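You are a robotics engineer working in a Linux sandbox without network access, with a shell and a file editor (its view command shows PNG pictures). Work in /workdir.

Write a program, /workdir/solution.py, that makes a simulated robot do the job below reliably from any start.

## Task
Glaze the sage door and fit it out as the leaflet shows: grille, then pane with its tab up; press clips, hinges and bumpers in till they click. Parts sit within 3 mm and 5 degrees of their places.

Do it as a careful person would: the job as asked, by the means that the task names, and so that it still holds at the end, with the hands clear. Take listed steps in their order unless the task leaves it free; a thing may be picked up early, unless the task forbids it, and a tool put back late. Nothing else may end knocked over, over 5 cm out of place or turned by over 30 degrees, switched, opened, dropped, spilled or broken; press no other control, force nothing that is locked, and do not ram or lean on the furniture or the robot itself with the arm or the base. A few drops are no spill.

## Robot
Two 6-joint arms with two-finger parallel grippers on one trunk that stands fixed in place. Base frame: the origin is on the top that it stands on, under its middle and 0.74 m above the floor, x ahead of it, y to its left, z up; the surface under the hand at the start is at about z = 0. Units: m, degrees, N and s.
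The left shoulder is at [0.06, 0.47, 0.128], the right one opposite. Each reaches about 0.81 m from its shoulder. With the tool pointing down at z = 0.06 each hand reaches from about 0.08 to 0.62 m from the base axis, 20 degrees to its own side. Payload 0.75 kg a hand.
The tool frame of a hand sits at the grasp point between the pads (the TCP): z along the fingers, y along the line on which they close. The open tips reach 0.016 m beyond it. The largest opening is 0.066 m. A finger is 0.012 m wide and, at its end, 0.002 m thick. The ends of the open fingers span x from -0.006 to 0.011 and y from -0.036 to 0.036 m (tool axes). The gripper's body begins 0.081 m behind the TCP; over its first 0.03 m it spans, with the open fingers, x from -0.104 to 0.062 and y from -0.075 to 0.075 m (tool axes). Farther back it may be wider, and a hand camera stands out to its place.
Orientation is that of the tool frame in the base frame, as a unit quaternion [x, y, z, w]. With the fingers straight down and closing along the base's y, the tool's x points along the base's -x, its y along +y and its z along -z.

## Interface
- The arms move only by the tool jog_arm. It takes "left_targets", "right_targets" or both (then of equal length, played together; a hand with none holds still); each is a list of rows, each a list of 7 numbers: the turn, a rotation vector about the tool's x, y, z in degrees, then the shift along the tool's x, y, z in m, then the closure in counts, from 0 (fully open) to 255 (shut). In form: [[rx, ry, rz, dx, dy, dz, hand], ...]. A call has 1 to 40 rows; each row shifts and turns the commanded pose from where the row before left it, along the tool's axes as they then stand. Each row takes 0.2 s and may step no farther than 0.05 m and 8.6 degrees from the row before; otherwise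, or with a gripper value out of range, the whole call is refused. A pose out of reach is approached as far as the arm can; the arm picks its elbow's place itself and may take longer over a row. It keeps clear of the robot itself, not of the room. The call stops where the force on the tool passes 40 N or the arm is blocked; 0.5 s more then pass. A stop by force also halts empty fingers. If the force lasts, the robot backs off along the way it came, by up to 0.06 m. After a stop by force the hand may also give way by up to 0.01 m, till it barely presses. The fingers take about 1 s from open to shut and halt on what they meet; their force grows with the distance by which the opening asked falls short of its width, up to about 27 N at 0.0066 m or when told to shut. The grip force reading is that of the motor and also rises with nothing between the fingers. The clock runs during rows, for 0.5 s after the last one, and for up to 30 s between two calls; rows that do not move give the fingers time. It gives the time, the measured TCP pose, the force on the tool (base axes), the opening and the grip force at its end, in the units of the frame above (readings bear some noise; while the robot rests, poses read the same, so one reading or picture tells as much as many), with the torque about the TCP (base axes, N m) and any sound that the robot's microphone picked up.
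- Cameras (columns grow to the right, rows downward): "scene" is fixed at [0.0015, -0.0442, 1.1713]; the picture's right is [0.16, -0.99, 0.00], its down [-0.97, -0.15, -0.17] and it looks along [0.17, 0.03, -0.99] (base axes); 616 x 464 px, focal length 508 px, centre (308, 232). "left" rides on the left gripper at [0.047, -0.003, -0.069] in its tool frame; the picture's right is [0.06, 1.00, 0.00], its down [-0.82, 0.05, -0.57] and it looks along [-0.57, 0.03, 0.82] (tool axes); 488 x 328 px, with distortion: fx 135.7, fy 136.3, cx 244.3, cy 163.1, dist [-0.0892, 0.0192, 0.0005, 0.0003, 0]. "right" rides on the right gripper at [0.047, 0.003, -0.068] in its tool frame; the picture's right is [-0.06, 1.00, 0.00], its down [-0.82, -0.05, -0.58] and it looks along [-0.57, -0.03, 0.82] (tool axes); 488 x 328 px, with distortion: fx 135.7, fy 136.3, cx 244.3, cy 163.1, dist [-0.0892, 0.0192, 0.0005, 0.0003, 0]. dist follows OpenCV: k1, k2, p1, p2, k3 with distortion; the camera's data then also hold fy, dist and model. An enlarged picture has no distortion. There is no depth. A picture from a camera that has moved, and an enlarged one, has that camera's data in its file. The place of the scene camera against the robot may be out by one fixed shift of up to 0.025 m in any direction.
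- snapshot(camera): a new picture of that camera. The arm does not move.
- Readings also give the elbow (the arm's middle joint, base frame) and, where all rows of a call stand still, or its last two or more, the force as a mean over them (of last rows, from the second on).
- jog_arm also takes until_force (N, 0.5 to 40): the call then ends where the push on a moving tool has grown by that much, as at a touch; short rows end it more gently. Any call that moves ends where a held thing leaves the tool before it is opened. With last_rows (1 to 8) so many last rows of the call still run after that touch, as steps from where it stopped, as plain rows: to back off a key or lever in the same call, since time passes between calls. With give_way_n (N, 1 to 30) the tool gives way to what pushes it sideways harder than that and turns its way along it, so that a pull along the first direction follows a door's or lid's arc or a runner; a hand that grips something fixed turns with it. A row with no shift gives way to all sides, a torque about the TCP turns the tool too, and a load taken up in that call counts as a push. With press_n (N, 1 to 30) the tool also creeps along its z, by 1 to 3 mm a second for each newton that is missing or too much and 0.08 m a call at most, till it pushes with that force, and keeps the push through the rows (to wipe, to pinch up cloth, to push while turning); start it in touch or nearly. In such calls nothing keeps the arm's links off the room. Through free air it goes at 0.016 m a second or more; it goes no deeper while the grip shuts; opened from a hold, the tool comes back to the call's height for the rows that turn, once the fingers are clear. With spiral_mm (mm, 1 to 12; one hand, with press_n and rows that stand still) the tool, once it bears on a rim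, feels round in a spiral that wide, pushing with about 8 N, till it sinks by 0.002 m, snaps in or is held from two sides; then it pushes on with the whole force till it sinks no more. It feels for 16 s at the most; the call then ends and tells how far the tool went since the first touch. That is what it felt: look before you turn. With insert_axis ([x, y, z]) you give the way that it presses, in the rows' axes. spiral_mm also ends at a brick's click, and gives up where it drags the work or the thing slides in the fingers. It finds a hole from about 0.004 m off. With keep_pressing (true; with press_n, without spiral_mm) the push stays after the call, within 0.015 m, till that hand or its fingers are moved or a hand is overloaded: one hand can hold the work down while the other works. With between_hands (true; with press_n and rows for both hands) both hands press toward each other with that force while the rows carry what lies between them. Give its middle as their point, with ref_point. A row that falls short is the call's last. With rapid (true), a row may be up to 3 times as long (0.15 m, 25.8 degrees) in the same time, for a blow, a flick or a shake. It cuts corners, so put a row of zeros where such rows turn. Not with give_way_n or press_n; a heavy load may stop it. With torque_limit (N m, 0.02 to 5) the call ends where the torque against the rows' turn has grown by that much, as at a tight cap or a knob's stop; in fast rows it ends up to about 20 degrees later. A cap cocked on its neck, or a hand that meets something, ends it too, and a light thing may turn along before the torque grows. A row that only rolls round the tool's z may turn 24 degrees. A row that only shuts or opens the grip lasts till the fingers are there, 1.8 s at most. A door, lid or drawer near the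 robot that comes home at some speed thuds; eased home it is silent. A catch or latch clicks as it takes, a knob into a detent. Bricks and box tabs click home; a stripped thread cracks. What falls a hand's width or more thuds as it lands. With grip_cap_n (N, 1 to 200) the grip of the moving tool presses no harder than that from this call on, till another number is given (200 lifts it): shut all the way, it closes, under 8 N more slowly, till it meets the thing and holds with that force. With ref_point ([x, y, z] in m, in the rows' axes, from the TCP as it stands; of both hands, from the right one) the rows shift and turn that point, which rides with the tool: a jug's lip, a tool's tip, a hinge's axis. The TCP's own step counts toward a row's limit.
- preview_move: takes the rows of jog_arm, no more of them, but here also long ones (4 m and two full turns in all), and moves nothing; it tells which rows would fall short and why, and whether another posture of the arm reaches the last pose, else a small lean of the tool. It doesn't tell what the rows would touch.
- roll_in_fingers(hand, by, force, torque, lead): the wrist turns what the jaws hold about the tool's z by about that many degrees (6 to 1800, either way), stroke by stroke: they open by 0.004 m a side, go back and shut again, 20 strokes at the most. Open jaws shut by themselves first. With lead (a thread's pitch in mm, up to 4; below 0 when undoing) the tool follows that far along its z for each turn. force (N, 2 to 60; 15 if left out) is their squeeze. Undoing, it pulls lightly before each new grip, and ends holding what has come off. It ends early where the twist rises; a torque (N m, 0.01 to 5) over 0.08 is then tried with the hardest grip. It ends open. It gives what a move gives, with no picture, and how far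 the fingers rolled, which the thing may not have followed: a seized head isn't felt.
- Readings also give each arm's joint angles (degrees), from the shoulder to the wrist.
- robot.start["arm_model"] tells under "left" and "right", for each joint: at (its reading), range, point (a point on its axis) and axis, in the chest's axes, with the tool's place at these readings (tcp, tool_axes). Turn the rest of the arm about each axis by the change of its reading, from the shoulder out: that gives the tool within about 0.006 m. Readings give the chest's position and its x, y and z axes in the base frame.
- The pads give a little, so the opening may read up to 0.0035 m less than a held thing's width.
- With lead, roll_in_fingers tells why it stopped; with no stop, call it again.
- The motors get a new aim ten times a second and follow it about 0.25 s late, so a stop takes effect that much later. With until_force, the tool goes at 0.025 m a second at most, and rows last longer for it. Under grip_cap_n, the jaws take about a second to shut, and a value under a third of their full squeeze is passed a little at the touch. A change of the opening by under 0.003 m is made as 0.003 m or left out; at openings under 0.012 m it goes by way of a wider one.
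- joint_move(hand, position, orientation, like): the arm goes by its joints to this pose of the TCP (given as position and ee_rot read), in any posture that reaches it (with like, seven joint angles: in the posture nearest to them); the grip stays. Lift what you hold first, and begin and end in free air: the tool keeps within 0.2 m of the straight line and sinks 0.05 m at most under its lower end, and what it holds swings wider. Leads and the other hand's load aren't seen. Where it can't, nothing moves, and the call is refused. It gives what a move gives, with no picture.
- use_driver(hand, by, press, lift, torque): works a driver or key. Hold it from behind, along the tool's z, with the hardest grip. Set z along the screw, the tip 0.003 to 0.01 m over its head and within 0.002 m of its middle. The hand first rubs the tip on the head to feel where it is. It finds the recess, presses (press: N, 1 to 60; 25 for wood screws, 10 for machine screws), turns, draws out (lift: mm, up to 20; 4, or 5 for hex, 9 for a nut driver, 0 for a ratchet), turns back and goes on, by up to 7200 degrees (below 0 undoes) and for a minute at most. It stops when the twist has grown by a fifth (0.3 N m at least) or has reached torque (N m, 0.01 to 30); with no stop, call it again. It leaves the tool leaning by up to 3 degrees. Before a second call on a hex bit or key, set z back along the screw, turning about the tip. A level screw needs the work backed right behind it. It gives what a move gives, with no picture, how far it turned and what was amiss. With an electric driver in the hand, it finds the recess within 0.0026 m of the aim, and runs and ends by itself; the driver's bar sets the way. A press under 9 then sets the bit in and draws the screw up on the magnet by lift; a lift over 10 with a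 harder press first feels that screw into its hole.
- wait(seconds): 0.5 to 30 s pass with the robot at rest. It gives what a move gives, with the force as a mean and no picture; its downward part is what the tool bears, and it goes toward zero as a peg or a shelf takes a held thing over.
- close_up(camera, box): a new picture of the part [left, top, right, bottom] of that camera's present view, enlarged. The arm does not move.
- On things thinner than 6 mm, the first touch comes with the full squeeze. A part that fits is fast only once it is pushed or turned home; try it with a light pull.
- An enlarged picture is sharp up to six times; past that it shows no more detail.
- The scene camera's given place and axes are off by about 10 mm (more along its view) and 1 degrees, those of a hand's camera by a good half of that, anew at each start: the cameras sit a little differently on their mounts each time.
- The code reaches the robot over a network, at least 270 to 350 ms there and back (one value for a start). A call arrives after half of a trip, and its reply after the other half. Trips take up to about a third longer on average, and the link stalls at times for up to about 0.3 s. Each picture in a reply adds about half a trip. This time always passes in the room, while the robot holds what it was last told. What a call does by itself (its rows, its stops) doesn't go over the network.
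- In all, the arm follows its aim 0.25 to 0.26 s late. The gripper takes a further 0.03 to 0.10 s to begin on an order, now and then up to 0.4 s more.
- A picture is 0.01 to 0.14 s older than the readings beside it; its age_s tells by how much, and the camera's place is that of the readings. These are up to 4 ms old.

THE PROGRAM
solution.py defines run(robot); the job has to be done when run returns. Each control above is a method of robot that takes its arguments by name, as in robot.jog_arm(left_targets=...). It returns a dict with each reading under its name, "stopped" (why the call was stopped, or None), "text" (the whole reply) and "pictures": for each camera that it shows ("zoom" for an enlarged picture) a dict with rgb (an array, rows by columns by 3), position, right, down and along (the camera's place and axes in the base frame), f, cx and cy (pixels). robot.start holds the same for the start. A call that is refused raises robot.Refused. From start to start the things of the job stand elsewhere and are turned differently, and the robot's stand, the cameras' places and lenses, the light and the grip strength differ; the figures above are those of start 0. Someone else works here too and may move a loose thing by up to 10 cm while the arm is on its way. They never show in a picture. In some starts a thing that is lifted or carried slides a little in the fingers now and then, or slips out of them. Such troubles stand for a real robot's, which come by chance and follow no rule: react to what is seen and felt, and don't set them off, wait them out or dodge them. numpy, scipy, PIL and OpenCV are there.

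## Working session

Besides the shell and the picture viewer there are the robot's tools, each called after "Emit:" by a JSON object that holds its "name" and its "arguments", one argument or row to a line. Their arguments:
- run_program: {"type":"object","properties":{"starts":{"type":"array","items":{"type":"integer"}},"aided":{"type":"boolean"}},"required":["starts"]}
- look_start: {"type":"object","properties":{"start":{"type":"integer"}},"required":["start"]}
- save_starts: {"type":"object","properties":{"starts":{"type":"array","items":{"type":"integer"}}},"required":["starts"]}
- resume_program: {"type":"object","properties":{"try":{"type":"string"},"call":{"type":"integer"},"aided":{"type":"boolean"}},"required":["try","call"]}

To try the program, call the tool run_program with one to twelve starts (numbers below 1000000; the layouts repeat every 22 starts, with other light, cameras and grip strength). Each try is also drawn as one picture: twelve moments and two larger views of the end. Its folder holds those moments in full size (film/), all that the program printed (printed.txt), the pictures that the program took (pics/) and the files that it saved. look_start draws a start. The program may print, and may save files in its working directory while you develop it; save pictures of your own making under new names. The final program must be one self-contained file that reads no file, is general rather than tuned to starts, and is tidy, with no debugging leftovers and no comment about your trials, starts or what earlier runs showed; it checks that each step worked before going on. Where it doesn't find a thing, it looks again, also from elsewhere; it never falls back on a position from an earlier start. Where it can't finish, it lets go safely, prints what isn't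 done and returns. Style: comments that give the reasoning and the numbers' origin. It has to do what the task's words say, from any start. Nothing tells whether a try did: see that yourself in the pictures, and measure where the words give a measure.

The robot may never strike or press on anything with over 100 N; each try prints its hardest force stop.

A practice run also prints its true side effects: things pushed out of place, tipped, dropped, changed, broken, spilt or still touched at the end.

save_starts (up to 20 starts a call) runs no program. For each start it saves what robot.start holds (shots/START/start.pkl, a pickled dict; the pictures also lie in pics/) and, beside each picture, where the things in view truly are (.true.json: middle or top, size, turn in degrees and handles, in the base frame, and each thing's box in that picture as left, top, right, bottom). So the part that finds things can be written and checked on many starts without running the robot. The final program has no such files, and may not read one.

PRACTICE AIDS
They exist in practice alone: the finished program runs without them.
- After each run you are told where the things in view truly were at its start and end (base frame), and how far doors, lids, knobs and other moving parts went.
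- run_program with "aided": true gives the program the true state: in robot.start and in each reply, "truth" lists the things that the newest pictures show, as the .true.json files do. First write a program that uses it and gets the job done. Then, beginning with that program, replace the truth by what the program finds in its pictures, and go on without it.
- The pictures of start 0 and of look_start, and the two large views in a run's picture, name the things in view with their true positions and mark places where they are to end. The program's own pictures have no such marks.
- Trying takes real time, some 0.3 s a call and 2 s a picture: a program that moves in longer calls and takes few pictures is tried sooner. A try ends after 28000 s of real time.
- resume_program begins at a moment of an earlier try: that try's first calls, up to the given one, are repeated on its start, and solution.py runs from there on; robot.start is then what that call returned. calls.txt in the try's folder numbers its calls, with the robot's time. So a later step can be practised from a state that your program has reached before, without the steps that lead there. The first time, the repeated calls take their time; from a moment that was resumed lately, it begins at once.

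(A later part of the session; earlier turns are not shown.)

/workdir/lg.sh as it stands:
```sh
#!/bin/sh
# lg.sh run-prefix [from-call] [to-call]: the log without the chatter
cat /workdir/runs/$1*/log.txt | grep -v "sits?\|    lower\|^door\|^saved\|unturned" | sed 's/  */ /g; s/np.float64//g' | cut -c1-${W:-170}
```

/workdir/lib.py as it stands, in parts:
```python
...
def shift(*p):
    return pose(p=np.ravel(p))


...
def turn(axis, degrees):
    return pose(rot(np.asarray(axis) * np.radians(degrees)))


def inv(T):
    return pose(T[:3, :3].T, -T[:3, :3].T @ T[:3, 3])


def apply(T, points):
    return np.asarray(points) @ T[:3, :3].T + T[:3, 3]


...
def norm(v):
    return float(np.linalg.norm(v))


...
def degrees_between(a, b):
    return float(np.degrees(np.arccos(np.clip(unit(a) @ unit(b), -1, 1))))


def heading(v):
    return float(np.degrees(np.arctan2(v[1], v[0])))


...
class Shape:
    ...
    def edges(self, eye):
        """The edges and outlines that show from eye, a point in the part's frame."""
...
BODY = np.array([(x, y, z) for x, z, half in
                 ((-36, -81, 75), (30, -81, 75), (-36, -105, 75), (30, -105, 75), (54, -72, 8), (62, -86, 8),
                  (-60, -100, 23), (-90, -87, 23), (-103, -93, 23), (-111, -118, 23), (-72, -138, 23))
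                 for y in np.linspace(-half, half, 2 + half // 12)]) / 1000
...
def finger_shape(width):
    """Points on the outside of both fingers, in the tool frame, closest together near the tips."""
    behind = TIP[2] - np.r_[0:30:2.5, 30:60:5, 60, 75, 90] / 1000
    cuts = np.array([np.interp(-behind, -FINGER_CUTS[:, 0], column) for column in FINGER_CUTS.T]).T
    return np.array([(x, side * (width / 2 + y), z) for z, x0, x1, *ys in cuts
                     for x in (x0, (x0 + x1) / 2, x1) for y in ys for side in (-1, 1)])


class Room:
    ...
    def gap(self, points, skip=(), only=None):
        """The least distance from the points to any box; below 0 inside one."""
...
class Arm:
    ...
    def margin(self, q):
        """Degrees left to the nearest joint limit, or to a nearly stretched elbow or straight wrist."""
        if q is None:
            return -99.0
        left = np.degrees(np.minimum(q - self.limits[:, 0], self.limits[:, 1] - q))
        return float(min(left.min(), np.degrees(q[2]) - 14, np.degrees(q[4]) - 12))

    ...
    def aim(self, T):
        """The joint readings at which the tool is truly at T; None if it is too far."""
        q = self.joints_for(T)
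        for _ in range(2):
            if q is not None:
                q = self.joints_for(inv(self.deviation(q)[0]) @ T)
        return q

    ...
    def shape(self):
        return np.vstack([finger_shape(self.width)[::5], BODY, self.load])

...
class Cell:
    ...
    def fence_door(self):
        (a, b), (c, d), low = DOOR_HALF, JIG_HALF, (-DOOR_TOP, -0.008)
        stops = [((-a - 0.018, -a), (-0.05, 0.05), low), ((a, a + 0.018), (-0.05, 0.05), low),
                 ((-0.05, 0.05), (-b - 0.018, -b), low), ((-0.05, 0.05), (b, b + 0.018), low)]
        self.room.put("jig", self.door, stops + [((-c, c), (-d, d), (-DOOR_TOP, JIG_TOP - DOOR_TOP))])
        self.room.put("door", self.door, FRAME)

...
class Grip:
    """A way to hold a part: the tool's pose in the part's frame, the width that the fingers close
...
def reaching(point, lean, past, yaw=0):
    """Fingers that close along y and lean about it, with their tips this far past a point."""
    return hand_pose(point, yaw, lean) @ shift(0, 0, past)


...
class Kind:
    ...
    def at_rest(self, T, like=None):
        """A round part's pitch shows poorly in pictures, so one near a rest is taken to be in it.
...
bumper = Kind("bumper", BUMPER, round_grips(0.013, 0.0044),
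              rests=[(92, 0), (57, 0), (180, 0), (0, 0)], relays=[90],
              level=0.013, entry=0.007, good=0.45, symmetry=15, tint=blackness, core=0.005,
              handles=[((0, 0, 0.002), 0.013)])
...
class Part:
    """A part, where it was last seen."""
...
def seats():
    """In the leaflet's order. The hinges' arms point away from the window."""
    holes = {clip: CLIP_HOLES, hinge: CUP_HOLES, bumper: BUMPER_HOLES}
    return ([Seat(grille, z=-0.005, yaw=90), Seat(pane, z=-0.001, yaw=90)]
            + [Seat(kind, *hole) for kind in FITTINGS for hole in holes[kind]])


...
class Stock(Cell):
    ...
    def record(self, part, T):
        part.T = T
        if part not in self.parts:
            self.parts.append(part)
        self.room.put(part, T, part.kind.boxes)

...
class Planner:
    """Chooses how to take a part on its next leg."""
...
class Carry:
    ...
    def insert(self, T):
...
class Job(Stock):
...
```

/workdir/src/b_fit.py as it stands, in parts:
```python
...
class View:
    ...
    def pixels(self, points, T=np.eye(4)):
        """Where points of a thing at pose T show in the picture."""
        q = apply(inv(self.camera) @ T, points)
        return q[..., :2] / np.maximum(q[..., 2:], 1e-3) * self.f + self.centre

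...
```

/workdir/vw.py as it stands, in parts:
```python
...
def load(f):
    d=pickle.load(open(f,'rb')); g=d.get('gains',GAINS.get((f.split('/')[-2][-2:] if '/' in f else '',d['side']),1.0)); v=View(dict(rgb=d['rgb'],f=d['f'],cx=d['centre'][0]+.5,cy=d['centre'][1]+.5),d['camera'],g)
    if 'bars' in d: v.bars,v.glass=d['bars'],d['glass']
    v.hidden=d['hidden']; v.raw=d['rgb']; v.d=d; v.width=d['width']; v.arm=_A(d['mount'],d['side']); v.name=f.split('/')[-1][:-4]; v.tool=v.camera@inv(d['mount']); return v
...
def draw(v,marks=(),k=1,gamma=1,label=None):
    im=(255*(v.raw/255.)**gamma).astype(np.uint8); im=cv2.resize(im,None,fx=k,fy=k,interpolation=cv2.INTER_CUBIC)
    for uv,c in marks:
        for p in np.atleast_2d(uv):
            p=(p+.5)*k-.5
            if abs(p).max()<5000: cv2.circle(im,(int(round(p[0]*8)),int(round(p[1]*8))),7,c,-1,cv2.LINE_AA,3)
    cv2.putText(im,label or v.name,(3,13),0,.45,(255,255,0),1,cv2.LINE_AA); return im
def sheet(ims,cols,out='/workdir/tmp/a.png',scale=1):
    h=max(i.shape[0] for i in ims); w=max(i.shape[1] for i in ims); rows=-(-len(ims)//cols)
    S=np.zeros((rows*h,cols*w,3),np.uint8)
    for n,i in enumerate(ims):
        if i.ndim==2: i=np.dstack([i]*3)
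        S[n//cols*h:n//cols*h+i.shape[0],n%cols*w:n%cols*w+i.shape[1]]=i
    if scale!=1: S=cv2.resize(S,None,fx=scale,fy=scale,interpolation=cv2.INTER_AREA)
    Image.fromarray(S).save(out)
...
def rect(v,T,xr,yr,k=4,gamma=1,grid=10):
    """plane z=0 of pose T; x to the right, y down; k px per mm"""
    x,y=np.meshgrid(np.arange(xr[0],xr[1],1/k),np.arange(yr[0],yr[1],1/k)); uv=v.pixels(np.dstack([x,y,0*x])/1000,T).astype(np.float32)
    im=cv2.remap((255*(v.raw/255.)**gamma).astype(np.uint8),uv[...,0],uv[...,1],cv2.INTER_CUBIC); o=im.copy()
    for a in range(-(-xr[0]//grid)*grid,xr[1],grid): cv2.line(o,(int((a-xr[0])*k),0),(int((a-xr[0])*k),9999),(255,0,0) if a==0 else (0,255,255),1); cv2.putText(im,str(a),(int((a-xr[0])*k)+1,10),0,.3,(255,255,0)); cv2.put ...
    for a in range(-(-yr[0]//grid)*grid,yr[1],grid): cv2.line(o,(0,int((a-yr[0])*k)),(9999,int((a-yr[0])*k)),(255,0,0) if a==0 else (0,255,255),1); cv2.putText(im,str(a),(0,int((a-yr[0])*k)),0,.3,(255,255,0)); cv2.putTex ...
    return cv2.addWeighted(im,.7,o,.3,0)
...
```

Emit:
{"name": "run_program", "arguments": {
  "starts": [142,143,144,145,146,147,148,149,150,151,152,153],
  "aided": false
}}

```text
start 142: the program ran to its end; ended at 1190 s after 500 calls; force stops 0; side effects: none; picture: runs/040_start142/film.png
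truly, at the start (base frame, m): glazing grille middle [0.333, 0.209, 0.025], turned -9.0 degrees; acrylic pane middle [0.361, 0.383, 0.036], turned -9.0 degrees; glazing clip middle [0.418, -0.556, 0.009], turned -115.0 degrees; glazing clip middle [0.297, -0.369, 0.018], turned 13.0 degrees; glazing clip middle [0.13, -0.187, 0.009], turned -26.0 degrees; glazing clip middle [0.338, -0.513, 0.018], turned 38.0 degrees; press-in hinge middle [0.447, -0.41, 0.025], turned 40.0 degrees; press-in hinge middle [0.256, -0.619, 0.014], turned 25.0 degrees; stem bumper middle [0.166, -0.606, 0.006], turned -18.0 degrees; stem bumper middle [0.249, -0.326, 0.008], turned 95.0 degrees; fittings board middle [0.315, -0.44, 0.014], turned -90.0 degrees; glazing rest middle [0.347, 0.296, 0.011], turned -99.0 degrees; sage door middle [0.335, -0.105, 0.04], turned -90.0 degrees
truly, at the end (base frame, m): glazing grille middle [0.333, -0.103, 0.041], turned 90.0 degrees; acrylic pane middle [0.335, -0.104, 0.06], turned 90.0 degrees; glazing clip middle [0.334, -0.229, 0.05], turned -116.0 degrees; glazing clip middle [0.414, -0.104, 0.05], turned 12.0 degrees; glazing clip middle [0.255, -0.104, 0.05], turned -25.0 degrees; glazing clip middle [0.335, 0.02, 0.05], turned -47.0 degrees; press-in hinge middle [0.455, -0.205, 0.057], turned -90.0 degrees; press-in hinge middle [0.455, -0.004, 0.057], turned -90.0 degrees; stem bumper middle [0.231, -0.252, 0.051], turned 34.0 degrees; fittings board middle [0.315, -0.439, 0.014], turned -90.0 degrees; glazing rest middle [0.347, 0.296, 0.011], turned -99.0 degrees; sage door middle [0.334, -0.104, 0.04], turned -90.0 degrees
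Trying again, as something keeps the fingers from the bumper.
Trying again, as something keeps the fingers from the bumper.
Trying again, as something keeps the fingers from the bumper.
All parts are in place. 500 calls 172 s cpu

start 143: the program ran to its end; ended at 1377 s after 554 calls; force stops 0; side effects: none; picture: runs/040_start143/film.png
truly, at the start (base frame, m): glazing grille middle [0.357, 0.423, 0.025], turned 25.0 degrees; acrylic pane middle [0.282, 0.582, 0.036], turned 25.0 degrees; glazing clip middle [0.299, -0.368, 0.009], turned -28.0 degrees; glazing clip middle [0.185, -0.366, 0.009], turned 110.0 degrees; glazing clip middle [0.303, -0.122, 0.013], turned 62.0 degrees; glazing clip middle [0.254, -0.34, 0.018], turned -70.0 degrees; press-in hinge middle [0.031, -0.169, 0.014], turned 40.0 degrees; press-in hinge middle [0.355, -0.244, 0.023], turned 50.0 degrees; stem bumper middle [0.284, 0.133, 0.018], turned -90.0 degrees; stem bumper middle [0.474, -0.383, 0.006], turned -154.0 degrees; sage door middle [0.335, 0.095, 0.04], turned -90.0 degrees; fittings board middle [0.315, -0.24, 0.014], turned -90.0 degrees; leaflet middle [0.636, 0.015, 0.133], turned -94.0 degrees; glazing rest middle [0.32, 0.503, 0.011], turned -65.0 degrees
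truly, at the end (base frame, m): glazing grille middle [0.334, 0.095, 0.041], turned -90.0 degrees; acrylic pane middle [0.335, 0.095, 0.06], turned 90.0 degrees; glazing clip middle [0.335, 0.22, 0.05], turned -28.0 degrees; glazing clip middle [0.334, -0.029, 0.05], turned -71.0 degrees; glazing clip middle [0.255, 0.095, 0.05], turned -152.0 degrees; glazing clip middle [0.414, 0.095, 0.05], turned 154.0 degrees; press-in hinge middle [0.455, -0.005, 0.057], turned -90.0 degrees; press-in hinge middle [0.456, 0.194, 0.057], turned -91.0 degrees; stem bumper middle [0.232, 0.244, 0.051], turned 13.0 degrees; stem bumper middle [0.231, -0.052, 0.051], turned -80.0 degrees; glazing rest middle [0.32, 0.503, 0.011], turned -65.0 degrees; fittings board middle [0.315, -0.24, 0.014], turned -90.0 degrees; sage door middle [0.334, 0.095, 0.04], turned -90.0 degrees
All parts are in place. 554 calls 221 s cpu

start 144: the program ran to its end; ended at 1122 s after 510 calls; force stops 0; side effects: none; picture: runs/040_start144/film.png
truly, at the start (base frame, m): glazing grille middle [0.327, 0.308, 0.025], turned -1.0 degrees; acrylic pane middle [0.331, 0.484, 0.036], turned -1.0 degrees; glazing clip middle [0.361, -0.283, 0.018], turned 2.0 degrees; glazing clip middle [0.273, -0.24, 0.009], turned 54.0 degrees; glazing clip middle [0.221, -0.272, 0.018], turned 174.0 degrees; glazing clip middle [0.11, -0.211, 0.009], turned -5.0 degrees; press-in hinge middle [0.465, -0.287, 0.02], turned -107.0 degrees; press-in hinge middle [0.4, -0.507, 0.017], turned -171.0 degrees; stem bumper middle [0.223, -0.397, 0.015], turned 149.0 degrees; stem bumper middle [0.289, -0.451, 0.015], turned -65.0 degrees; fittings board middle [0.331, -0.365, 0.014], turned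 -99.0 degrees; glazing rest middle [0.329, 0.396, 0.011], turned -91.0 degrees; sage door middle [0.285, -0.005, 0.04], turned -90.0 degrees
truly, at the end (base frame, m): glazing grille middle [0.286, -0.005, 0.041], turned 90.0 degrees; acrylic pane middle [0.285, -0.005, 0.06], turned -90.0 degrees; glazing clip middle [0.365, -0.005, 0.05], turned -176.0 degrees; glazing clip middle [0.286, 0.12, 0.05], turned -40.0 degrees; glazing clip middle [0.285, -0.129, 0.05], turned 174.0 degrees; glazing clip middle [0.206, -0.004, 0.05], turned -49.0 degrees; press-in hinge middle [0.407, 0.095, 0.057], turned -90.0 degrees; press-in hinge middle [0.406, -0.105, 0.057], turned -90.0 degrees; stem bumper middle [0.183, 0.144, 0.051], turned -116.0 degrees; stem bumper middle [0.182, -0.152, 0.051], turned 19.0 degrees; glazing rest middle [0.329, 0.396, 0.011], turned -91.0 degrees; fittings board middle [0.333, -0.36, 0.014], turned -96.0 degrees
Trying again, as the bumper isn't where it was.
All parts are in place. 510 calls 133 s cpu

start 145: the program ran to its end; ended at 1532 s after 617 calls; force stops 0; side effects: none; picture: runs/040_start145/film.png
truly, at the start (base frame, m): glazing grille middle [0.362, 0.357, 0.025], turned -3.0 degrees; acrylic pane middle [0.372, 0.532, 0.036], turned -3.0 degrees; glazing clip middle [0.152, -0.261, 0.009], turned 143.0 degrees; glazing clip middle [0.137, -0.078, 0.009], turned -180.0 degrees; glazing clip middle [0.154, -0.196, 0.009], turned 47.0 degrees; glazing clip middle [0.493, -0.333, 0.009], turned 87.0 degrees; press-in hinge middle [0.423, -0.252, 0.027], turned 61.0 degrees; press-in hinge middle [0.318, -0.387, 0.023], turned 46.0 degrees; stem bumper middle [0.107, -0.017, 0.006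], turned -37.0 degrees; stem bumper middle [0.266, -0.231, 0.007], turned 44.0 degrees; sage door middle [0.335, 0.045, 0.04], turned -90.0 degrees; fittings board middle [0.345, -0.341, 0.014], turned -70.0 degrees; leaflet middle [0.633, 0.039, 0.133], turned -92.0 degrees
truly, at the end (base frame, m): glazing grille middle [0.335, 0.045, 0.041], turned 90.0 degrees; acrylic pane middle [0.335, 0.043, 0.06], turned 90.0 degrees; glazing clip middle [0.256, 0.044, 0.05], turned 71.0 degrees; glazing clip middle [0.336, 0.169, 0.05], turned 149.0 degrees; glazing clip middle [0.415, 0.044, 0.05], turned -60.0 degrees; glazing clip middle [0.336, -0.08, 0.05], turned 87.0 degrees; press-in hinge middle [0.457, -0.056, 0.057], turned -90.0 degrees; press-in hinge middle [0.457, 0.144, 0.057], turned -90.0 degrees; stem bumper middle [0.233, 0.192, 0.051], turned 3.0 degrees; stem bumper middle [0.127, 0.374, 0.006], turned 20.0 degrees; glazing rest middle [0.367, 0.444, 0.011], turned -93.0 degrees; fittings board middle [0.345, -0.341, 0.014], turned -70.0 degrees
Trying again, as the right arm stopped on its way (the held thing left the tool).
Trying again, as no hand can take a bumper as it lies.
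Trying again, as no hand can take a bumper as it lies.
Trying again, as no hand can take a bumper as it lies.
Trying again, as no hand can take a bumper as it lies.
Trying again, as no hand can take a bumper as it lies.
Trying again, as no hand can take a bumper as it lies.
Trying again, as no hand can take a bumper as it lies.
Trying again, as no hand can take a bumper as it lies.
Trying again, as no hand can take a bumper as it lies.
Trying again, as no hand can take a bumper as it lies.
Trying again, as no hand can take a bumper as it lies.
Trying again, as no hand can take a bumper as it lies.
Trying again, as no hand can take a bumper as it lies.
Trying again, as no hand can take a bumper as it lies.
Trying again, as no hand can take a bumper as it lies.
Trying again, as no hand can take a bumper as it lies.
Trying again, as no hand can take a bumper as it lies.
Trying again, as no hand can take a bumper as it lies.
Trying again, as no hand can take a bumper as it lies.
Trying again, as no hand can take a bumper as it lies.
Trying again, as no hand can take a bumper as it lies.
Trying again, as no hand can take a bumper as it lies.
Trying again, as no hand can take a bumper as it lies.
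Trying again, as no hand can take a bumper as it lies.
name}", self.advance, seat, until=lambda: seat.part)
    ~~~~~~~~~~~~^^^^^^^^^^^^^^^^^^^^^^^^^^^^^^^^^^^^^^^^^^^^^^^^^^^^^^^^^^^^^^^^^^^^^^^^^^^^
  File "solution.py", line 1213, in persist
    raise DeadEnd(f"{what} fails again and again")
<run_path>.DeadEnd: fitting a bumper fails again and again

Not in place: bumper 617 calls 154 s cpu

start 146: the program ran to its end; ended at 1749 s after 744 calls; force stops 0; side effects: none; picture: runs/040_start146/film.png
truly, at the start (base frame, m): glazing grille middle [0.392, 0.359, 0.025], turned 5.0 degrees; acrylic pane middle [0.378, 0.534, 0.036], turned 5.0 degrees; glazing clip middle [0.239, -0.191, 0.009], turned 53.0 degrees; glazing clip middle [0.451, -0.198, 0.012], turned -161.0 degrees; glazing clip middle [0.364, -0.403, 0.018], turned -58.0 degrees; glazing clip middle [0.353, -0.321, 0.018], turned 125.0 degrees; press-in hinge middle [0.159, -0.07, 0.014], turned 6.0 degrees; press-in hinge middle [0.049, -0.313, 0.014], turned -100.0 degrees; stem bumper middle [0.077, -0.157, 0.006], turned 152.0 degrees; stem bumper middle [0.389, -0.326, 0.015], turned 71.0 degrees; sage door middle [0.335, 0.045, 0.04], turned -90.0 degrees; fittings board middle [0.344, -0.315, 0.014], turned -97.0 degrees; leaflet middle [0.642, -0.058, 0.133], turned -82.0 degrees
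truly, at the end (base frame, m): glazing grille middle [0.335, 0.044, 0.041], turned 90.0 degrees; acrylic pane middle [0.335, 0.044, 0.06], turned 90.0 degrees; glazing clip middle [0.334, 0.169, 0.05], turned 8.0 degrees; glazing clip middle [0.255, 0.045, 0.05], turned 1.0 degrees; glazing clip middle [0.334, -0.08, 0.05], turned -59.0 degrees; glazing clip middle [0.414, 0.045, 0.05], turned 22.0 degrees; press-in hinge middle [0.455, 0.145, 0.057], turned -90.0 degrees; press-in hinge middle [0.455, -0.055, 0.057], turned -90.0 degrees; stem bumper middle [0.231, -0.103, 0.051], turned 34.0 degrees; stem bumper middle [0.231, 0.193, 0.051], turned -70.0 degrees; glazing rest middle [0.385, 0.446, 0.011], turned -85.0 degrees; fittings board middle [0.344, -0.315, 0.014], turned -97.0 degrees
All parts are in place. 744 calls 157 s cpu

start 147: the program ran to its end; ended at 1464 s after 600 calls; force stops 0; side effects: none; picture: runs/040_start147/film.png
truly, at the start (base frame, m): glazing grille middle [0.367, 0.416, 0.025], turned 1.0 degrees; acrylic pane middle [0.363, 0.592, 0.036], turned 1.0 degrees; glazing clip middle [0.336, -0.34, 0.018], turned -63.0 degrees; glazing clip middle [0.122, -0.123, 0.009], turned 53.0 degrees; glazing clip middle [0.142, 0.065, 0.009], turned -174.0 degrees; glazing clip middle [0.206, -0.404, 0.009], turned -71.0 degrees; press-in hinge middle [0.434, -0.407, 0.016], turned 146.0 degrees; press-in hinge middle [0.114, -0.23, 0.014], turned -35.0 degrees; stem bumper middle [0.356, -0.202, 0.015], turned 134.0 degrees; sage door middle [0.335, 0.095, 0.04], turned -90.0 degrees; fittings board middle [0.391, -0.27, 0.014], turned -96.0 degrees; leaflet middle [0.609, 0.079, 0.133], turned -93.0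 degrees
truly, at the end (base frame, m): glazing grille middle [0.335, 0.095, 0.041], turned 90.0 degrees; acrylic pane middle [0.334, 0.096, 0.06], turned 90.0 degrees; glazing clip middle [0.414, 0.096, 0.05], turned 162.0 degrees; glazing clip middle [0.334, 0.22, 0.05], turned -97.0 degrees; glazing clip middle [0.255, 0.096, 0.05], turned -171.0 degrees; glazing clip middle [0.334, -0.029, 0.05], turned 124.0 degrees; press-in hinge middle [0.455, 0.196, 0.057], turned -90.0 degrees; press-in hinge middle [0.455, -0.005, 0.057], turned -90.0 degrees; stem bumper middle [0.231, -0.052, 0.051], turned -51.0 degrees; stem bumper middle [0.231, 0.244, 0.051], turned 3.0 degrees; glazing rest middle [0.365, 0.504, 0.011], turned -89.0 degrees; fittings board middle [0.391, -0.27, 0.014], turned -96.0 degrees; sage door middle [0.334, 0.096, 0.04], turned -90.0 degrees
Trying again, as the clip doesn't go into its place.
All parts are in place. 600 calls 231 s cpu

start 148: the program ran to its end; ended at 1153 s after 488 calls; force stops 0; side effects: none; picture: runs/040_start148/film.png
truly, at the start (base frame, m): glazing grille middle [0.431, 0.416, 0.025], turned 7.0 degrees; acrylic pane middle [0.409, 0.59, 0.036], turned 7.0 degrees; glazing clip middle [0.138, 0.009, 0.009], turned 99.0 degrees; glazing clip middle [0.362, -0.146, 0.009], turned -3.0 degrees; glazing clip middle [0.139, 0.048, 0.009], turned -94.0 degrees; glazing clip middle [0.439, -0.124, 0.009], turned 74.0 degrees; press-in hinge middle [0.194, -0.267, 0.015], turned 128.0 degrees; press-in hinge middle [0.481, -0.3, 0.023], turned 168.0 degrees; stem bumper middle [0.423, -0.349, 0.015], turned -157.0 degrees; stem bumper middle [0.319, 0.046, 0.018], turned -29.0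 degrees; sage door middle [0.335, 0.095, 0.04], turned -90.0 degrees; fittings board middle [0.354, -0.262, 0.014], turned -80.0 degrees; leaflet middle [0.653, 0.089, 0.133], turned -90.0 degrees
truly, at the end (base frame, m): glazing grille middle [0.333, 0.097, 0.041], turned -90.0 degrees; acrylic pane middle [0.333, 0.097, 0.06], turned 90.0 degrees; glazing clip middle [0.334, -0.029, 0.05], turned -3.0 degrees; glazing clip middle [0.414, 0.096, 0.05], turned -77.0 degrees; glazing clip middle [0.255, 0.096, 0.05], turned -136.0 degrees; press-in hinge middle [0.455, -0.004, 0.057], turned -90.0 degrees; press-in hinge middle [0.455, 0.196, 0.057], turned -90.0 degrees; stem bumper middle [0.231, -0.052, 0.051], turned -81.0 degrees; stem bumper middle [0.231, 0.244, 0.051], turned 59.0 degrees; glazing rest middle [0.42, 0.503, 0.011], turned -83.0 degrees; fittings board middle [0.354, -0.262, 0.014], turned -80.0 degrees; sage door middle [0.334, 0.096, 0.04], turned -90.0 degrees
All parts are in place. 488 calls 154 s cpu

start 149: the program ran to its end; ended at 1590 s after 630 calls; force stops 0; side effects: none; picture: runs/040_start149/film.png
truly, at the start (base frame, m): glazing grille middle [0.309, 0.411, 0.025], turned 5.0 degrees; acrylic pane middle [0.295, 0.586, 0.036], turned 5.0 degrees; glazing clip middle [0.137, 0.132, 0.009], turned 97.0 degrees; glazing clip middle [0.404, -0.165, 0.018], turned -130.0 degrees; glazing clip middle [0.212, -0.363, 0.009], turned 179.0 degrees; glazing clip middle [0.388, -0.26, 0.018], turned -160.0 degrees; press-in hinge middle [0.148, -0.25, 0.014], turned 108.0 degrees; press-in hinge middle [0.52, -0.293, 0.022], turned 54.0 degrees; stem bumper middle [0.152, -0.022, 0.006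], turned -92.0 degrees; stem bumper middle [0.104, -0.171, 0.006], turned 124.0 degrees; sage door middle [0.335, 0.095, 0.04], turned -90.0 degrees; fittings board middle [0.391, -0.236, 0.014], turned -91.0 degrees; leaflet middle [0.634, 0.12, 0.133], turned -85.0 degrees; glazing rest middle [0.302, 0.499, 0.011], turned -85.0 degrees
truly, at the end (base frame, m): glazing grille middle [0.337, 0.095, 0.041], turned 90.0 degrees; acrylic pane middle [0.336, 0.095, 0.06], turned 90.0 degrees; glazing clip middle [0.256, 0.096, 0.05], turned -105.0 degrees; glazing clip middle [0.336, 0.22, 0.05], turned -131.0 degrees; glazing clip middle [0.336, -0.029, 0.05], turned -135.0 degrees; glazing clip middle [0.415, 0.095, 0.05], turned 50.0 degrees; press-in hinge middle [0.457, 0.195, 0.057], turned -90.0 degrees; press-in hinge middle [0.457, -0.005, 0.057], turned -90.0 degrees; stem bumper middle [0.233, -0.052, 0.051], turned -57.0 degrees; glazing rest middle [0.302, 0.499, 0.011], turned -85.0 degrees; fittings board middle [0.391, -0.236, 0.014], turned -91.0 degrees; sage door middle [0.336, 0.096, 0.04], turned -90.0 degrees
Trying again, as the left arm stopped on its way (the held thing left the tool).
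Trying again, as something keeps the fingers from the clip.
All parts are in place. 630 calls 313 s cpu

start 150: the program ran to its end; ended at 2010 s after 793 calls; force stops 0; side effects: none; picture: runs/040_start150/film.png
truly, at the start (base frame, m): glazing grille middle [0.401, 0.476, 0.025], turned -8.0 degrees; acrylic pane middle [0.425, 0.65, 0.036], turned -8.0 degrees; glazing clip middle [0.296, -0.299, 0.018], turned 178.0 degrees; glazing clip middle [0.293, -0.26, 0.018], turned 172.0 degrees; glazing clip middle [0.465, -0.094, 0.009], turned 142.0 degrees; glazing clip middle [0.304, -0.347, 0.009], turned 43.0 degrees; press-in hinge middle [0.276, -0.103, 0.023], turned 86.0 degrees; press-in hinge middle [0.38, -0.223, 0.023], turned -174.0 degrees; stem bumper middle [0.071, 0.05, 0.006], turned 162.0 degrees; stem bumper middle [0.3, -0.195, 0.015], turned -103.0 degrees; sage door middle [0.335, 0.145, 0.04], turned -90.0 degrees; fittings board middle [0.31, -0.195, 0.014], turned -89.0 degrees; leaflet middle [0.648, 0.107, 0.133], turned -88.0 degrees; glazing rest middle [0.413, 0.563, 0.011], turned -98.0 degrees
truly, at the end (base frame, m): glazing grille middle [0.334, 0.147, 0.041], turned 90.0 degrees; acrylic pane middle [0.334, 0.146, 0.06], turned -90.0 degrees; glazing clip middle [0.334, 0.021, 0.05], turned 73.0 degrees; glazing clip middle [0.334, 0.27, 0.05], turned 80.0 degrees; glazing clip middle [0.255, 0.146, 0.05], turned 117.0 degrees; glazing clip middle [0.414, 0.146, 0.05], turned -46.0 degrees; press-in hinge middle [0.455, 0.046, 0.057], turned -90.0 degrees; press-in hinge middle [0.455, 0.246, 0.057], turned -90.0 degrees; stem bumper middle [0.231, -0.002, 0.051], turned -47.0 degrees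; stem bumper middle [0.231, 0.294, 0.051], turned 55.0 degrees; glazing rest middle [0.413, 0.563, 0.011], turned -98.0 degrees; fittings board middle [0.31, -0.195, 0.014], turned -89.0 degrees; sage door middle [0.334, 0.146, 0.04], turned -90.0 degrees
Trying again, as the bumper isn't in the fingers as it was.
Trying again, as the bumper isn't in the fingers as it was.
Trying again, as the bumper isn't in the fingers as it was.
Trying again, as the bumper isn't in the fingers as it was.
Trying again, as the bumper isn't in the fingers as it was.
Trying again, as the bumper isn't in the fingers as it was.
Trying again, as the bumper isn't in the fingers as it was.
Trying again, as the bumper isn't in the fingers as it was.
Trying again, as the bumper isn't in the fingers as it was.
All parts are in place. 793 calls 412 s cpu

start 151: the program ran to its end; ended at 1340 s after 562 calls; force stops 0; side effects: none; picture: runs/040_start151/film.png
truly, at the start (base frame, m): glazing grille middle [0.309, 0.349, 0.025], turned -4.0 degrees; acrylic pane middle [0.32, 0.525, 0.036], turned -4.0 degrees; glazing clip middle [0.107, -0.218, 0.009], turned 46.0 degrees; glazing clip middle [0.419, -0.352, 0.009], turned 102.0 degrees; glazing clip middle [0.183, -0.21, 0.017], turned 148.0 degrees; glazing clip middle [0.104, -0.157, 0.009], turned 166.0 degrees; press-in hinge middle [0.271, -0.474, 0.014], turned 131.0 degrees; press-in hinge middle [0.388, -0.188, 0.016], turned 93.0 degrees; stem bumper middle [0.094, 0.128, 0.006], turned 113.0 degrees; stem bumper middle [0.22, -0.043, 0.018], turned -164.0 degrees; sage door middle [0.285, 0.045, 0.04], turned -90.0 degrees; fittings board middle [0.265, -0.29, 0.014], turned -90.0 degrees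; leaflet middle [0.596, -0.064, 0.133], turned -89.0 degrees
truly, at the end (base frame, m): glazing grille middle [0.284, 0.045, 0.041], turned 90.0 degrees; acrylic pane middle [0.284, 0.044, 0.06], turned 90.0 degrees; glazing clip middle [0.284, -0.079, 0.05], turned 61.0 degrees; glazing clip middle [0.364, 0.045, 0.05], turned -4.0 degrees; glazing clip middle [0.284, 0.17, 0.05], turned -138.0 degrees; glazing clip middle [0.205, 0.045, 0.05], turned 151.0 degrees; press-in hinge middle [0.405, -0.055, 0.057], turned -90.0 degrees; press-in hinge middle [0.405, 0.145, 0.057], turned -90.0 degrees; stem bumper middle [0.181, -0.103, 0.051], turned 46.0 degrees; stem bumper middle [0.181, 0.193, 0.051], turned -5.0 degrees; glazing rest middle [0.315, 0.437, 0.011], turned -94.0 degrees; fittings board middle [0.265, -0.29, 0.014], turned -90.0 degrees
All parts are in place. 562 calls 156 s cpu

start 152: the program ran to its end; ended at 1580 s after 644 calls; force stops 0; side effects: none; picture: runs/040_start152/film.png
truly, at the start (base frame, m): glazing grille middle [0.364, 0.23, 0.025], turned -4.0 degrees; acrylic pane middle [0.376, 0.406, 0.036], turned -4.0 degrees; glazing clip middle [0.469, -0.417, 0.009], turned -41.0 degrees; glazing clip middle [0.423, -0.316, 0.009], turned -5.0 degrees; glazing clip middle [0.151, -0.583, 0.009], turned 84.0 degrees; glazing clip middle [0.455, -0.469, 0.009], turned 0.0 degrees; press-in hinge middle [0.051, -0.171, 0.014], turned 97.0 degrees; press-in hinge middle [0.3, -0.467, 0.023], turned 144.0 degrees; stem bumper middle [0.228, -0.592, 0.006], turned 79.0 degrees; stem bumper middle [0.34, -0.203, 0.018], turned 125.0 degrees; fittings board middle [0.315, -0.44, 0.014], turned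 -90.0 degrees; glazing rest middle [0.37, 0.318, 0.011], turned -94.0 degrees; sage door middle [0.335, -0.105, 0.04], turned -90.0 degrees
truly, at the end (base frame, m): glazing grille middle [0.333, -0.106, 0.041], turned 90.0 degrees; acrylic pane middle [0.334, -0.104, 0.06], turned 90.0 degrees; glazing clip middle [0.255, -0.105, 0.05], turned -23.0 degrees; glazing clip middle [0.334, -0.229, 0.05], turned -159.0 degrees; glazing clip middle [0.334, 0.02, 0.05], turned -1.0 degrees; glazing clip middle [0.414, -0.105, 0.05], turned 1.0 degrees; press-in hinge middle [0.455, -0.205, 0.057], turned -90.0 degrees; press-in hinge middle [0.455, -0.005, 0.057], turned -90.0 degrees; stem bumper middle [0.231, -0.253, 0.051], turned -63.0 degrees; stem bumper middle [0.231, 0.043, 0.051], turned -38.0 degrees; fittings board middle [0.315, -0.44, 0.014], turned -90.0 degrees; glazing rest middle [0.37, 0.318, 0.011], turned -94.0 degrees; sage door middle [0.334, -0.105, 0.04], turned -90.0 degrees
Trying again, as the clip isn't where it was.
Trying again, as the right arm stopped on its way (the held thing left the tool).
All parts are in place. 644 calls 314 s cpu

start 153: the program ran to its end; ended at 1512 s after 578 calls; force stops 0; side effects: none; picture: runs/040_start153/film.png
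truly, at the start (base frame, m): glazing grille middle [0.342, 0.421, 0.025], turned 7.0 degrees; acrylic pane middle [0.322, 0.596, 0.036], turned 7.0 degrees; glazing clip middle [0.405, -0.258, 0.018], turned 47.0 degrees; glazing clip middle [0.132, -0.086, 0.009], turned 87.0 degrees; glazing clip middle [0.138, -0.135, 0.009], turned -141.0 degrees; glazing clip middle [0.172, -0.329, 0.009], turned 75.0 degrees; press-in hinge middle [0.379, -0.117, 0.015], turned 89.0 degrees; press-in hinge middle [0.287, -0.37, 0.014], turned 106.0 degrees; stem bumper middle [0.169, -0.168, 0.008], turned 178.0 degrees; stem bumper middle [0.229, -0.284, 0.015], turned -109.0 degrees; sage door middle [0.335, 0.095, 0.04], turned -90.0 degrees; fittings board middle [0.315, -0.24, 0.014], turned -90.0 degrees; leaflet middle [0.619, -0.035, 0.133], turned -95.0 degrees
truly, at the end (base frame, m): glazing grille middle [0.336, 0.094, 0.041], turned 90.0 degrees; acrylic pane middle [0.336, 0.094, 0.06], turned 90.0 degrees; glazing clip middle [0.415, 0.094, 0.05], turned -148.0 degrees; glazing clip middle [0.256, 0.095, 0.05], turned -100.0 degrees; glazing clip middle [0.336, 0.219, 0.05], turned 55.0 degrees; glazing clip middle [0.335, -0.03, 0.05], turned -90.0 degrees; press-in hinge middle [0.457, 0.194, 0.057], turned -90.0 degrees; press-in hinge middle [0.456, -0.006, 0.057], turned -90.0 degrees; stem bumper middle [0.232, -0.053, 0.051], turned -140.0 degrees; stem bumper middle [0.233, 0.243, 0.051], turned 43.0 degrees; glazing rest middle [0.332, 0.508, 0.011], turned -83.0 degrees; fittings board middle [0.315, -0.237, 0.014], turned -91.0 degrees; sage door middle [0.335, 0.094, 0.04], turned -90.0 degrees
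Trying again, as the clip isn't where it was.
Trying again, as something keeps the fingers from the bumper.
Trying again, as something keeps the fingers from the bumper.
Trying again, as something keeps the fingers from the bumper.
All parts are in place. 578 calls 273 s cpu
```

```bash
cd /workdir
W=160 ./lg.sh 040_start145 | grep -v "^scan .*\[\]$\| door \| hole \|lined up\|push\|before press\| down \| in [0-9]" | awk '/SEAT bumper/{f++} f>=2' | head -30; echo; W=160 ./lg.sh 040_start150 | grep  "LEG\|in hand\|TROUBLE\|gripped\|put " | awk '/LEG bumper/{f=1} f' | head -50
```

```text
SEAT bumper [-103. -148.]
 examine bumper 521 0.869 0.827 [123.3 375.4 5.8 60.6 55. 66.6]
 examine bumper 523 0.161 0.310 [123.5 378.8 9.7 175.3 176.1 -80.4]
 examined bumper [((0.87), (0.65)), ((0.16), (0.3))] [123. 375.3 5.9 59.7 55.1 66.8]
TROUBLE 523 no hand can take a bumper as it lies
 examine bumper 525 0.849 0.813 [123.1 375.4 5.7 61.4 54.9 66.6]
 examine bumper 527 0.202 0.345 [ 124. 379.2 8.4 -179.9 179.1 -102.3]
 examined bumper [((0.85), (0.64)), ((0.2), (0.32))] [122.9 375.3 5.9 62.4 54.8 66.7]
TROUBLE 527 no hand can take a bumper as it lies
 examine bumper 529 0.862 0.853 [123.1 375.4 5.6 60.7 54.8 66.6]
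 examine bumper 531 0.152 0.318 [123.4 377.6 11.5 174.4 176.5 -41. ]
 examined bumper [((0.86), (0.65)), ((0.15), (0.27))] [122.8 375.2 6.1 61.3 54.8 66.7]
TROUBLE 531 no hand can take a bumper as it lies
 examine bumper 533 0.823 0.813 [123.1 375.4 5.5 61.5 54.2 66.7]
 examine bumper 535 0.613 0.835 [122.7 375. 6.2 65.3 55. 66.9]
 examined bumper [((0.82), (0.61)), ((0.61), (0.81))] [122.9 375.3 5.9 61.5 54.7 66.7]
TROUBLE 535 no hand can take a bumper as it lies
 examine bumper 537 0.860 0.853 [123.2 375.4 5.6 60.6 54.3 66.7]
 examine bumper 539 0.210 0.393 [123.6 377.5 11.8 175.2 177.6 31.3]
 examined bumper [((0.86), (0.61)), ((0.21), (0.35))] [123. 375.2 5.9 59.6 54.6 66.8]
TROUBLE 539 no hand can take a bumper as it lies
 examine bumper 541 0.844 0.827 [123.1 375.3 5.5 59.5 54.5 66.8]
 examine bumper 543 0.172 0.286 [124.1 380.6 7.1 179.9 179.7 171.2]
 examined bumper [((0.84), (0.64)), ((0.17), (0.23))] [123. 375.2 5.7 58.4 54.8 66.9]
TROUBLE 543 no hand can take a bumper as it lies
 examine bumper 545 0.861 0.840 [122.9 375.5 5.7 60.1 54.5 66.6]
 examine bumper 547 0.188 0.333 [ 123.7 379.2 9.7 -179.5 179.5 -153.8]
 examined bumper [((0.86), (0.62)), ((0.19), (0.3))] [122.8 375.4 5.9 59. 54.6 66.7]
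TROUBLE 547 no hand can take a bumper as it lies
 examine bumper 549 0.842 0.827 [122.9 375.2 5.4 60.5 54.2 66.7]

LEG bumper right 501 costs 0.106 0.281 [ 312.3 -190.5 15.3 -101.9 92. -101.9] tilts [13, 13] w 0.013 to [309.9 72.1 55.6 90.5 92. 90.5] False
 gripped 511 11.500 [ 0.04 -0.67 -1.18 0.14 0.12 0.08]
 in hand 513 0.671 0.760 [-0.92 0.08 0.1 -1.03 3.04 0.05] w 11.500
 in hand 515 0.784 0.694 [ 0.31 -0.19 0.1 -0.03 -0.4 0. ] w 11.500
 put 518 [ 0.02 0.85 -0.01 -0.1 0.14 -0.24]
LEG bumper left 525 costs 1.103 1.562 [311. 72. 55.4 90.6 92. 90.6] tilts [42, 50] w 0.013 to [240. 296.3 50. 30. 0. 0. ] True
 gripped 534 11.400 [-0.64 0.82 0.17 0.08 0.01 0.02]
 in hand 536 0.859 0.840 [ 1.12 0.12 0.04 -0.68 -0.06 0. ] w 11.400
 in hand 538 0.753 0.923 [ 0.18 0.14 -0.04 -0.63 -0.48 -0. ] w 11.400
LEG bumper left 554 costs 2.588 0.903 [ 81.3 51.9 6.6 -17.8 92. 162.2] tilts [38, 38] w 0.013 to [309.9 73.8 55.6 90.5 92. -89.5] False
 gripped 563 11.200 [ 0.24 -0.48 0.64 0.1 0.27 -0.13]
 in hand 565 0.642 0.519 [ 0.62 0.15 0.76 -0.76 -0.29 -0. ] w 11.200
TROUBLE 565 the bumper isn't in the fingers as it was
LEG bumper left 574 costs 2.576 0.681 [ 82.8 54.9 6.6 -16.3 92. 163.7] tilts [33, 33] w 0.013 to [309.9 73.8 55.6 90.5 92. -89.5] False
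 gripped 583 11.500 [-0.3 -0.02 0.14 0.14 -0.09 0.06]
 in hand 585 0.622 0.500 [-0.2 0.08 -0.3 -0.22 -0.59 0. ] w 11.500
TROUBLE 585 the bumper isn't in the fingers as it was
LEG bumper left 594 costs 2.559 0.681 [ 83.5 55.2 6.3 -16.4 92. 163.6] tilts [33, 33] w 0.013 to [309.9 73.8 55.6 90.5 92. -89.5] False
 gripped 603 11.500 [ 1.7 1.04 0.21 -0.14 0.06 -0.11]
 in hand 605 0.653 0.509 [-0.52 0.29 -0.8 1.56 2.56 -0.08] w 11.500
TROUBLE 605 the bumper isn't in the fingers as it was
LEG bumper left 614 costs 2.587 0.681 [ 83.4 55.2 6.9 -17.4 92. 162.6] tilts [33, 33] w 0.013 to [309.9 73.8 55.6 90.5 92. -89.5] False
 gripped 623 11.500 [-0.24 -0.38 -0.74 -0.26 0.29 -0.02]
 in hand 625 0.633 0.500 [-0.07 -0.12 -0.19 0.53 -0.41 -0.03] w 11.500
TROUBLE 625 the bumper isn't in the fingers as it was
LEG bumper left 635 costs 2.613 0.681 [ 82.9 53.8 6.8 -17.6 92. 162.4] tilts [33, 33] w 0.013 to [309.9 73.8 55.6 90.5 92. -89.5] False
 gripped 644 11.500 [ 0.08 0.55 -0.89 -0.03 -0.1 -0.05]
 in hand 646 0.621 0.500 [-0.5 0.21 0.52 1.33 -0.44 -0. ] w 11.500
TROUBLE 646 the bumper isn't in the fingers as it was
LEG bumper left 655 costs 2.655 0.681 [ 82.1 55.5 6.6 -18.8 92. 161.2] tilts [33, 33] w 0.013 to [309.9 73.8 55.6 90.5 92. -89.5] False
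 gripped 664 11.500 [ 0.83 0.28 -1.25 -0.05 0.09 -0.28]
 in hand 666 0.534 0.472 [ 0.56 -0.07 0.63 0.94 -3.14 0.05] w 11.500
TROUBLE 666 the bumper isn't in the fingers as it was
LEG bumper left 675 costs 2.608 0.903 [ 81.1 54.9 6.6 -19. 92. 161. ] tilts [38, 38] w 0.013 to [309.9 73.8 55.6 90.5 92. -89.5] False
 gripped 685 11.400 [-0.34 1.35 -0.51 -0.11 0.14 0.27]
 in hand 687 0.633 0.462 [-0.08 -0.2 0.13 0.08 0.17 -0. ] w 11.400
TROUBLE 687 the bumper isn't in the fingers as it was
LEG bumper left 697 costs 2.652 0.681 [ 82. 56.4 7. -18.9 92. 161.1] tilts [33, 33] w 0.013 to [309.9 73.8 55.6 90.5 92. -89.5] False
 gripped 706 11.500 [ 1.3 0.12 -0.3 -0.05 -0.02 0.05]
 in hand 708 0.629 0.491 [-0.12 -0.24 0.14 0.01 -0.69 -0. ] w 11.500
TROUBLE 708 the bumper isn't in the fingers as it was
LEG bumper left 717 costs 2.665 0.681 [ 81.2 57.5 6.5 -18.9 92. 161.1] tilts [33, 33] w 0.013 to [309.9 73.8 55.6 90.5 92. -89.5] False
 gripped 726 11.500 [ 1.22 0.77 -0.59 -0.08 0.09 0.05]
 in hand 728 0.588 0.453 [-0.06 0.04 0.33 -0.3 -1.36 0. ] w 11.500
TROUBLE 728 the bumper isn't in the fingers as it was
LEG bumper left 737 costs 2.644 0.681 [ 80. 58. 6.8 -17.2 92. 162.8] tilts [33, 33] w 0.013 to [309.9 73.8 55.6 90.5 92. -89.5] False
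 gripped 747 11.500 [ 1.65 0.44 0.6 -0.2 0.03 -0.25]
 in hand 749 0.624 0.582 [-1.01 0.05 0.28 0.98 -0.31 0. ] w 11.500
 in hand 751 0.726 0.709 [-0.14 0.13 0.07 0.62 -0.17 0. ] w 11.500
 put 754 [-1. -0.33 0.94 0.1 -0.5 0.18]
```

```bash
cd /workdir && cat > tmp/t_a.py <<'EOF'
import sys; sys.path.insert(0,'/workdir')
from vw import *
ims=[]
for f in sys.argv[1:]:
    f=glob.glob('runs/'+f)[0]; v=load(f); kind=globals()[f.split('/')[-1].split('_')[1]]; T=v.d['T']
    ims.append(draw(v,[(v.pixels(kind.shape.edges(apply(inv(T),v.camera[:3,3]))[::3,:3],T),(255,0,0))],gamma=.7))
sheet(ims,3,scale=.8)
EOF
python3 tmp/t_a.py '040_start150/v565*' '040_start150/v687*' '040_start150/v749*' '040_start145/v521*' '040_start145/v523*' '040_start145/v535*'
```

```text
(no output)
```

View /workdir/tmp/a.png

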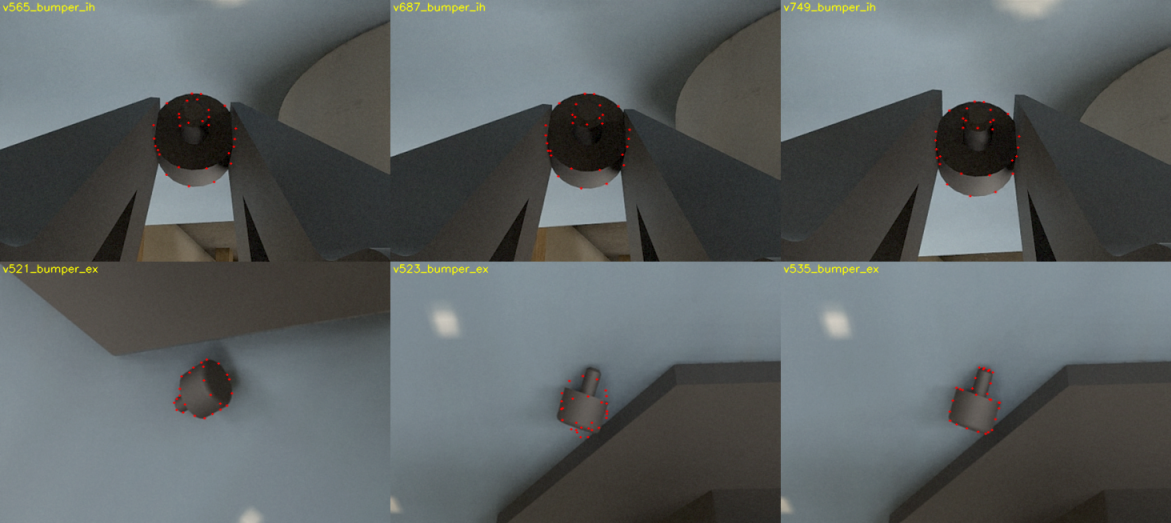

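```bash
cd /workdir && ls runs/040_start145/state* && cat > tmp/off.py <<'EOF'
import sys,re; sys.path.insert(0,'/workdir')
from vw import *
import lib
class R:
    class Refused(Exception): pass
def state(name):
    S=pickle.load(open(name,'rb')); r=R(); r.start=S['start']; cell=Job(r)
    for a,d in zip(cell.arms,S['arms']): vars(a).update(d)
    cell.calibration.door=S['door']; cell.fence_door(); cell.room.boxes['leaflet']=S['leaflet']
    for k,T,i in S['parts']:
        p=Part(getattr(lib,k),T); cell.record(p,T)
        if i is not None: p.seat=cell.seats[i]; p.seat.part=p
    return cell
def last(run): return sorted(glob.glob('/workdir/runs/%s/state*.pkl'%run),key=lambda f:int(re.findall(r'state(\d+)',f)[0]))[-1]
def P6(T): return np.r_[T[:3,3]*1e3, heading(T[:3,0]), degrees_between(T[:3,2],Z), heading(T[:3,2])].round(1)
EOF
cat > tmp/t_145.py <<'EOF'
from off import *
cell=state(last('040_start145')); part=[p for p in cell.parts if not p.seat][0]; print(P6(part.T))
pl=Planner(cell,part); print(len(pl.start))
print('gap of the part itself',cell.room.gap(apply(part.T,bumper.body.points),[part]))
T=bumper.at_rest(part.T); pt=apply(T,(0,0,.002)); arm=cell.left
for tilt in range(-60,61,15):
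    row=[]
    for yaw in range(0,360,30):
        hand=shift(pt)@turn(Z,yaw)@reaching((0,0,0),tilt,.0035)
        g=Grip(hand,0,.013); f=apply(hand,finger_shape(g.opening)); f[:,2]=np.maximum(f[:,2],f[:,2].min()+.003)
        row.append('%4.0f/%3.0f/%3.0f'%(arm.margin(arm.aim(hand)),1e3*cell.room.gap(f,[part]),1e3*cell.room.gap(apply(hand,BODY),[part])))
    print('%4d'%tilt,' '.join(row))
EOF
cd tmp && python3 t_145.py
```

```text
runs/040_start145/state119.pkl
runs/040_start145/state145.pkl
runs/040_start145/state170.pkl
runs/040_start145/state210.pkl
runs/040_start145/state243.pkl
runs/040_start145/state275.pkl
runs/040_start145/state310.pkl
runs/040_start145/state375.pkl
runs/040_start145/state407.pkl
runs/040_start145/state519.pkl
runs/040_start145/state55.pkl
[122.9 375.3   6.   59.2  55.1  66.7]
0
gap of the part itself 0.0005496009717318451
 -60   10/ -7/-32    2/-12/-32   -9/-26/-32  -20/-42/-32  -49/-37/-32 -103/-42/-32  -65/-35/-32  -40/-12/-32  -19/-12/-32    1/ -8/-32   17/ -4/-32   15/ -3/-32
 -45    4/ -7/  6   -4/-10/  2  -14/-23/-21  -25/-40/-45 -192/-39/-45  -90/-40/-45  -56/-35/-45  -34/-13/-10  -15/-10/  6    3/ -8/  6   10/ -5/  3    8/ -4/  6
 -30   -3/ -8/ 12   -9/-12/ 11  -17/-26/-22  -25/-34/-25  -31/-29/-45  -51/-34/-45  -38/-34/-22  -24/-12/-16   -9/-10/ 11    0/ -8/ 20    2/ -6/ 22    1/ -6/ 25
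 -15   -9/ -9/ 12  -13/-10/ -3  -17/-17/ -3  -21/-21/-11  -24/-21/-11  -23/-21/-11  -19/-22/-11  -14/-16/ -3  -10/-12/ 12   -7/ -8/ 12   -6/ -6/ 12   -7/ -7/ 12
   0  -15/-12/  2  -15/-15/ 11  -15/-15/ 11  -15/-18/ 11  -15/ -9/ 11  -15/ -9/ 11  -15/-12/ 11  -15/-12/ 11  -15/-11/  2  -14/-13/  2  -14/ -7/  2  -14/ -8/  2
  15  -19/-20/  0  -15/-13/  0  -11/-11/ 14   -8/ -9/ 18   -7/ -7/ 18   -8/ -7/ 18  -10/-12/ 18  -13/-11/  0  -17/-19/  0  -21/-20/-14  -23/-19/-14  -22/-18/-14
  30  -35/-33/-15  -22/-13/-15   -8/-11/ 18   -1/ -8/ 27   -2/ -6/ 34    0/ -6/ 25   -3/ -7/ 18   -9/-12/  1  -17/-23/-15  -25/-30/-29  -30/-27/-35  -44/-31/-35
  45  -55/-35/-36  -33/-15/-14  -15/-10/ 12    3/ -7/ 31   -3/ -5/ 31   -0/ -5/ 31    3/ -9/ 20   -5/-12/ 11  -14/-24/-27  -25/-40/-36 -192/-36/-36  -87/-40/-36
  60  -65/-35/-43  -39/-12/-10  -18/-11/  6    1/ -7/  6   -3/ -4/  6   -2/ -3/  6    2/ -7/  6    1/-10/ -2  -10/-26/-21  -21/-37/-43  -48/-36/-43 -102/-37/-43
```

```bash
cd /workdir && cat > tmp/t_foot.py <<'EOF'
from off import *
import os; os.chdir('/workdir')
ims=[]
for f,y in (('039_start130/v123_scan',-.47),('039_start130/v204_scan',-.47),('039_start130/v103_scan',-.47)):
    v=load('runs/'+f+'.pkl')
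    for z in (0.020,):
        im=rect(v,shift(.06,y,z),(-20,140),(-140,140),k=2,gamma=.6,grid=20)
        a=np.radians(22.5+45*np.arange(9)); o=np.c_[np.cos(a),np.sin(a)]*104/np.cos(np.pi/8)
        cv2.polylines(im,[((o+[20,140])*2).round().astype(np.int32)],False,(255,0,255),1)
        ims.append(im)
fs=[f for f in sorted(glob.glob('runs/040_start145/v*_scan.pkl')) if norm(load(f).d['at'][:2]-(.1,.39))<.13]
print(fs)
for f in fs[:1]:
    v=load(f); im=rect(v,shift(.06,.47,.02),(-20,140),(-140,140),k=2,gamma=.6,grid=20)
    cv2.polylines(im,[((o+[20,140])*2).round().astype(np.int32)],False,(255,0,255),1); ims.append(im)
sheet(ims,4)
EOF
cd tmp && python3 t_foot.py
```

```text
['runs/040_start145/v438_scan.pkl']
```

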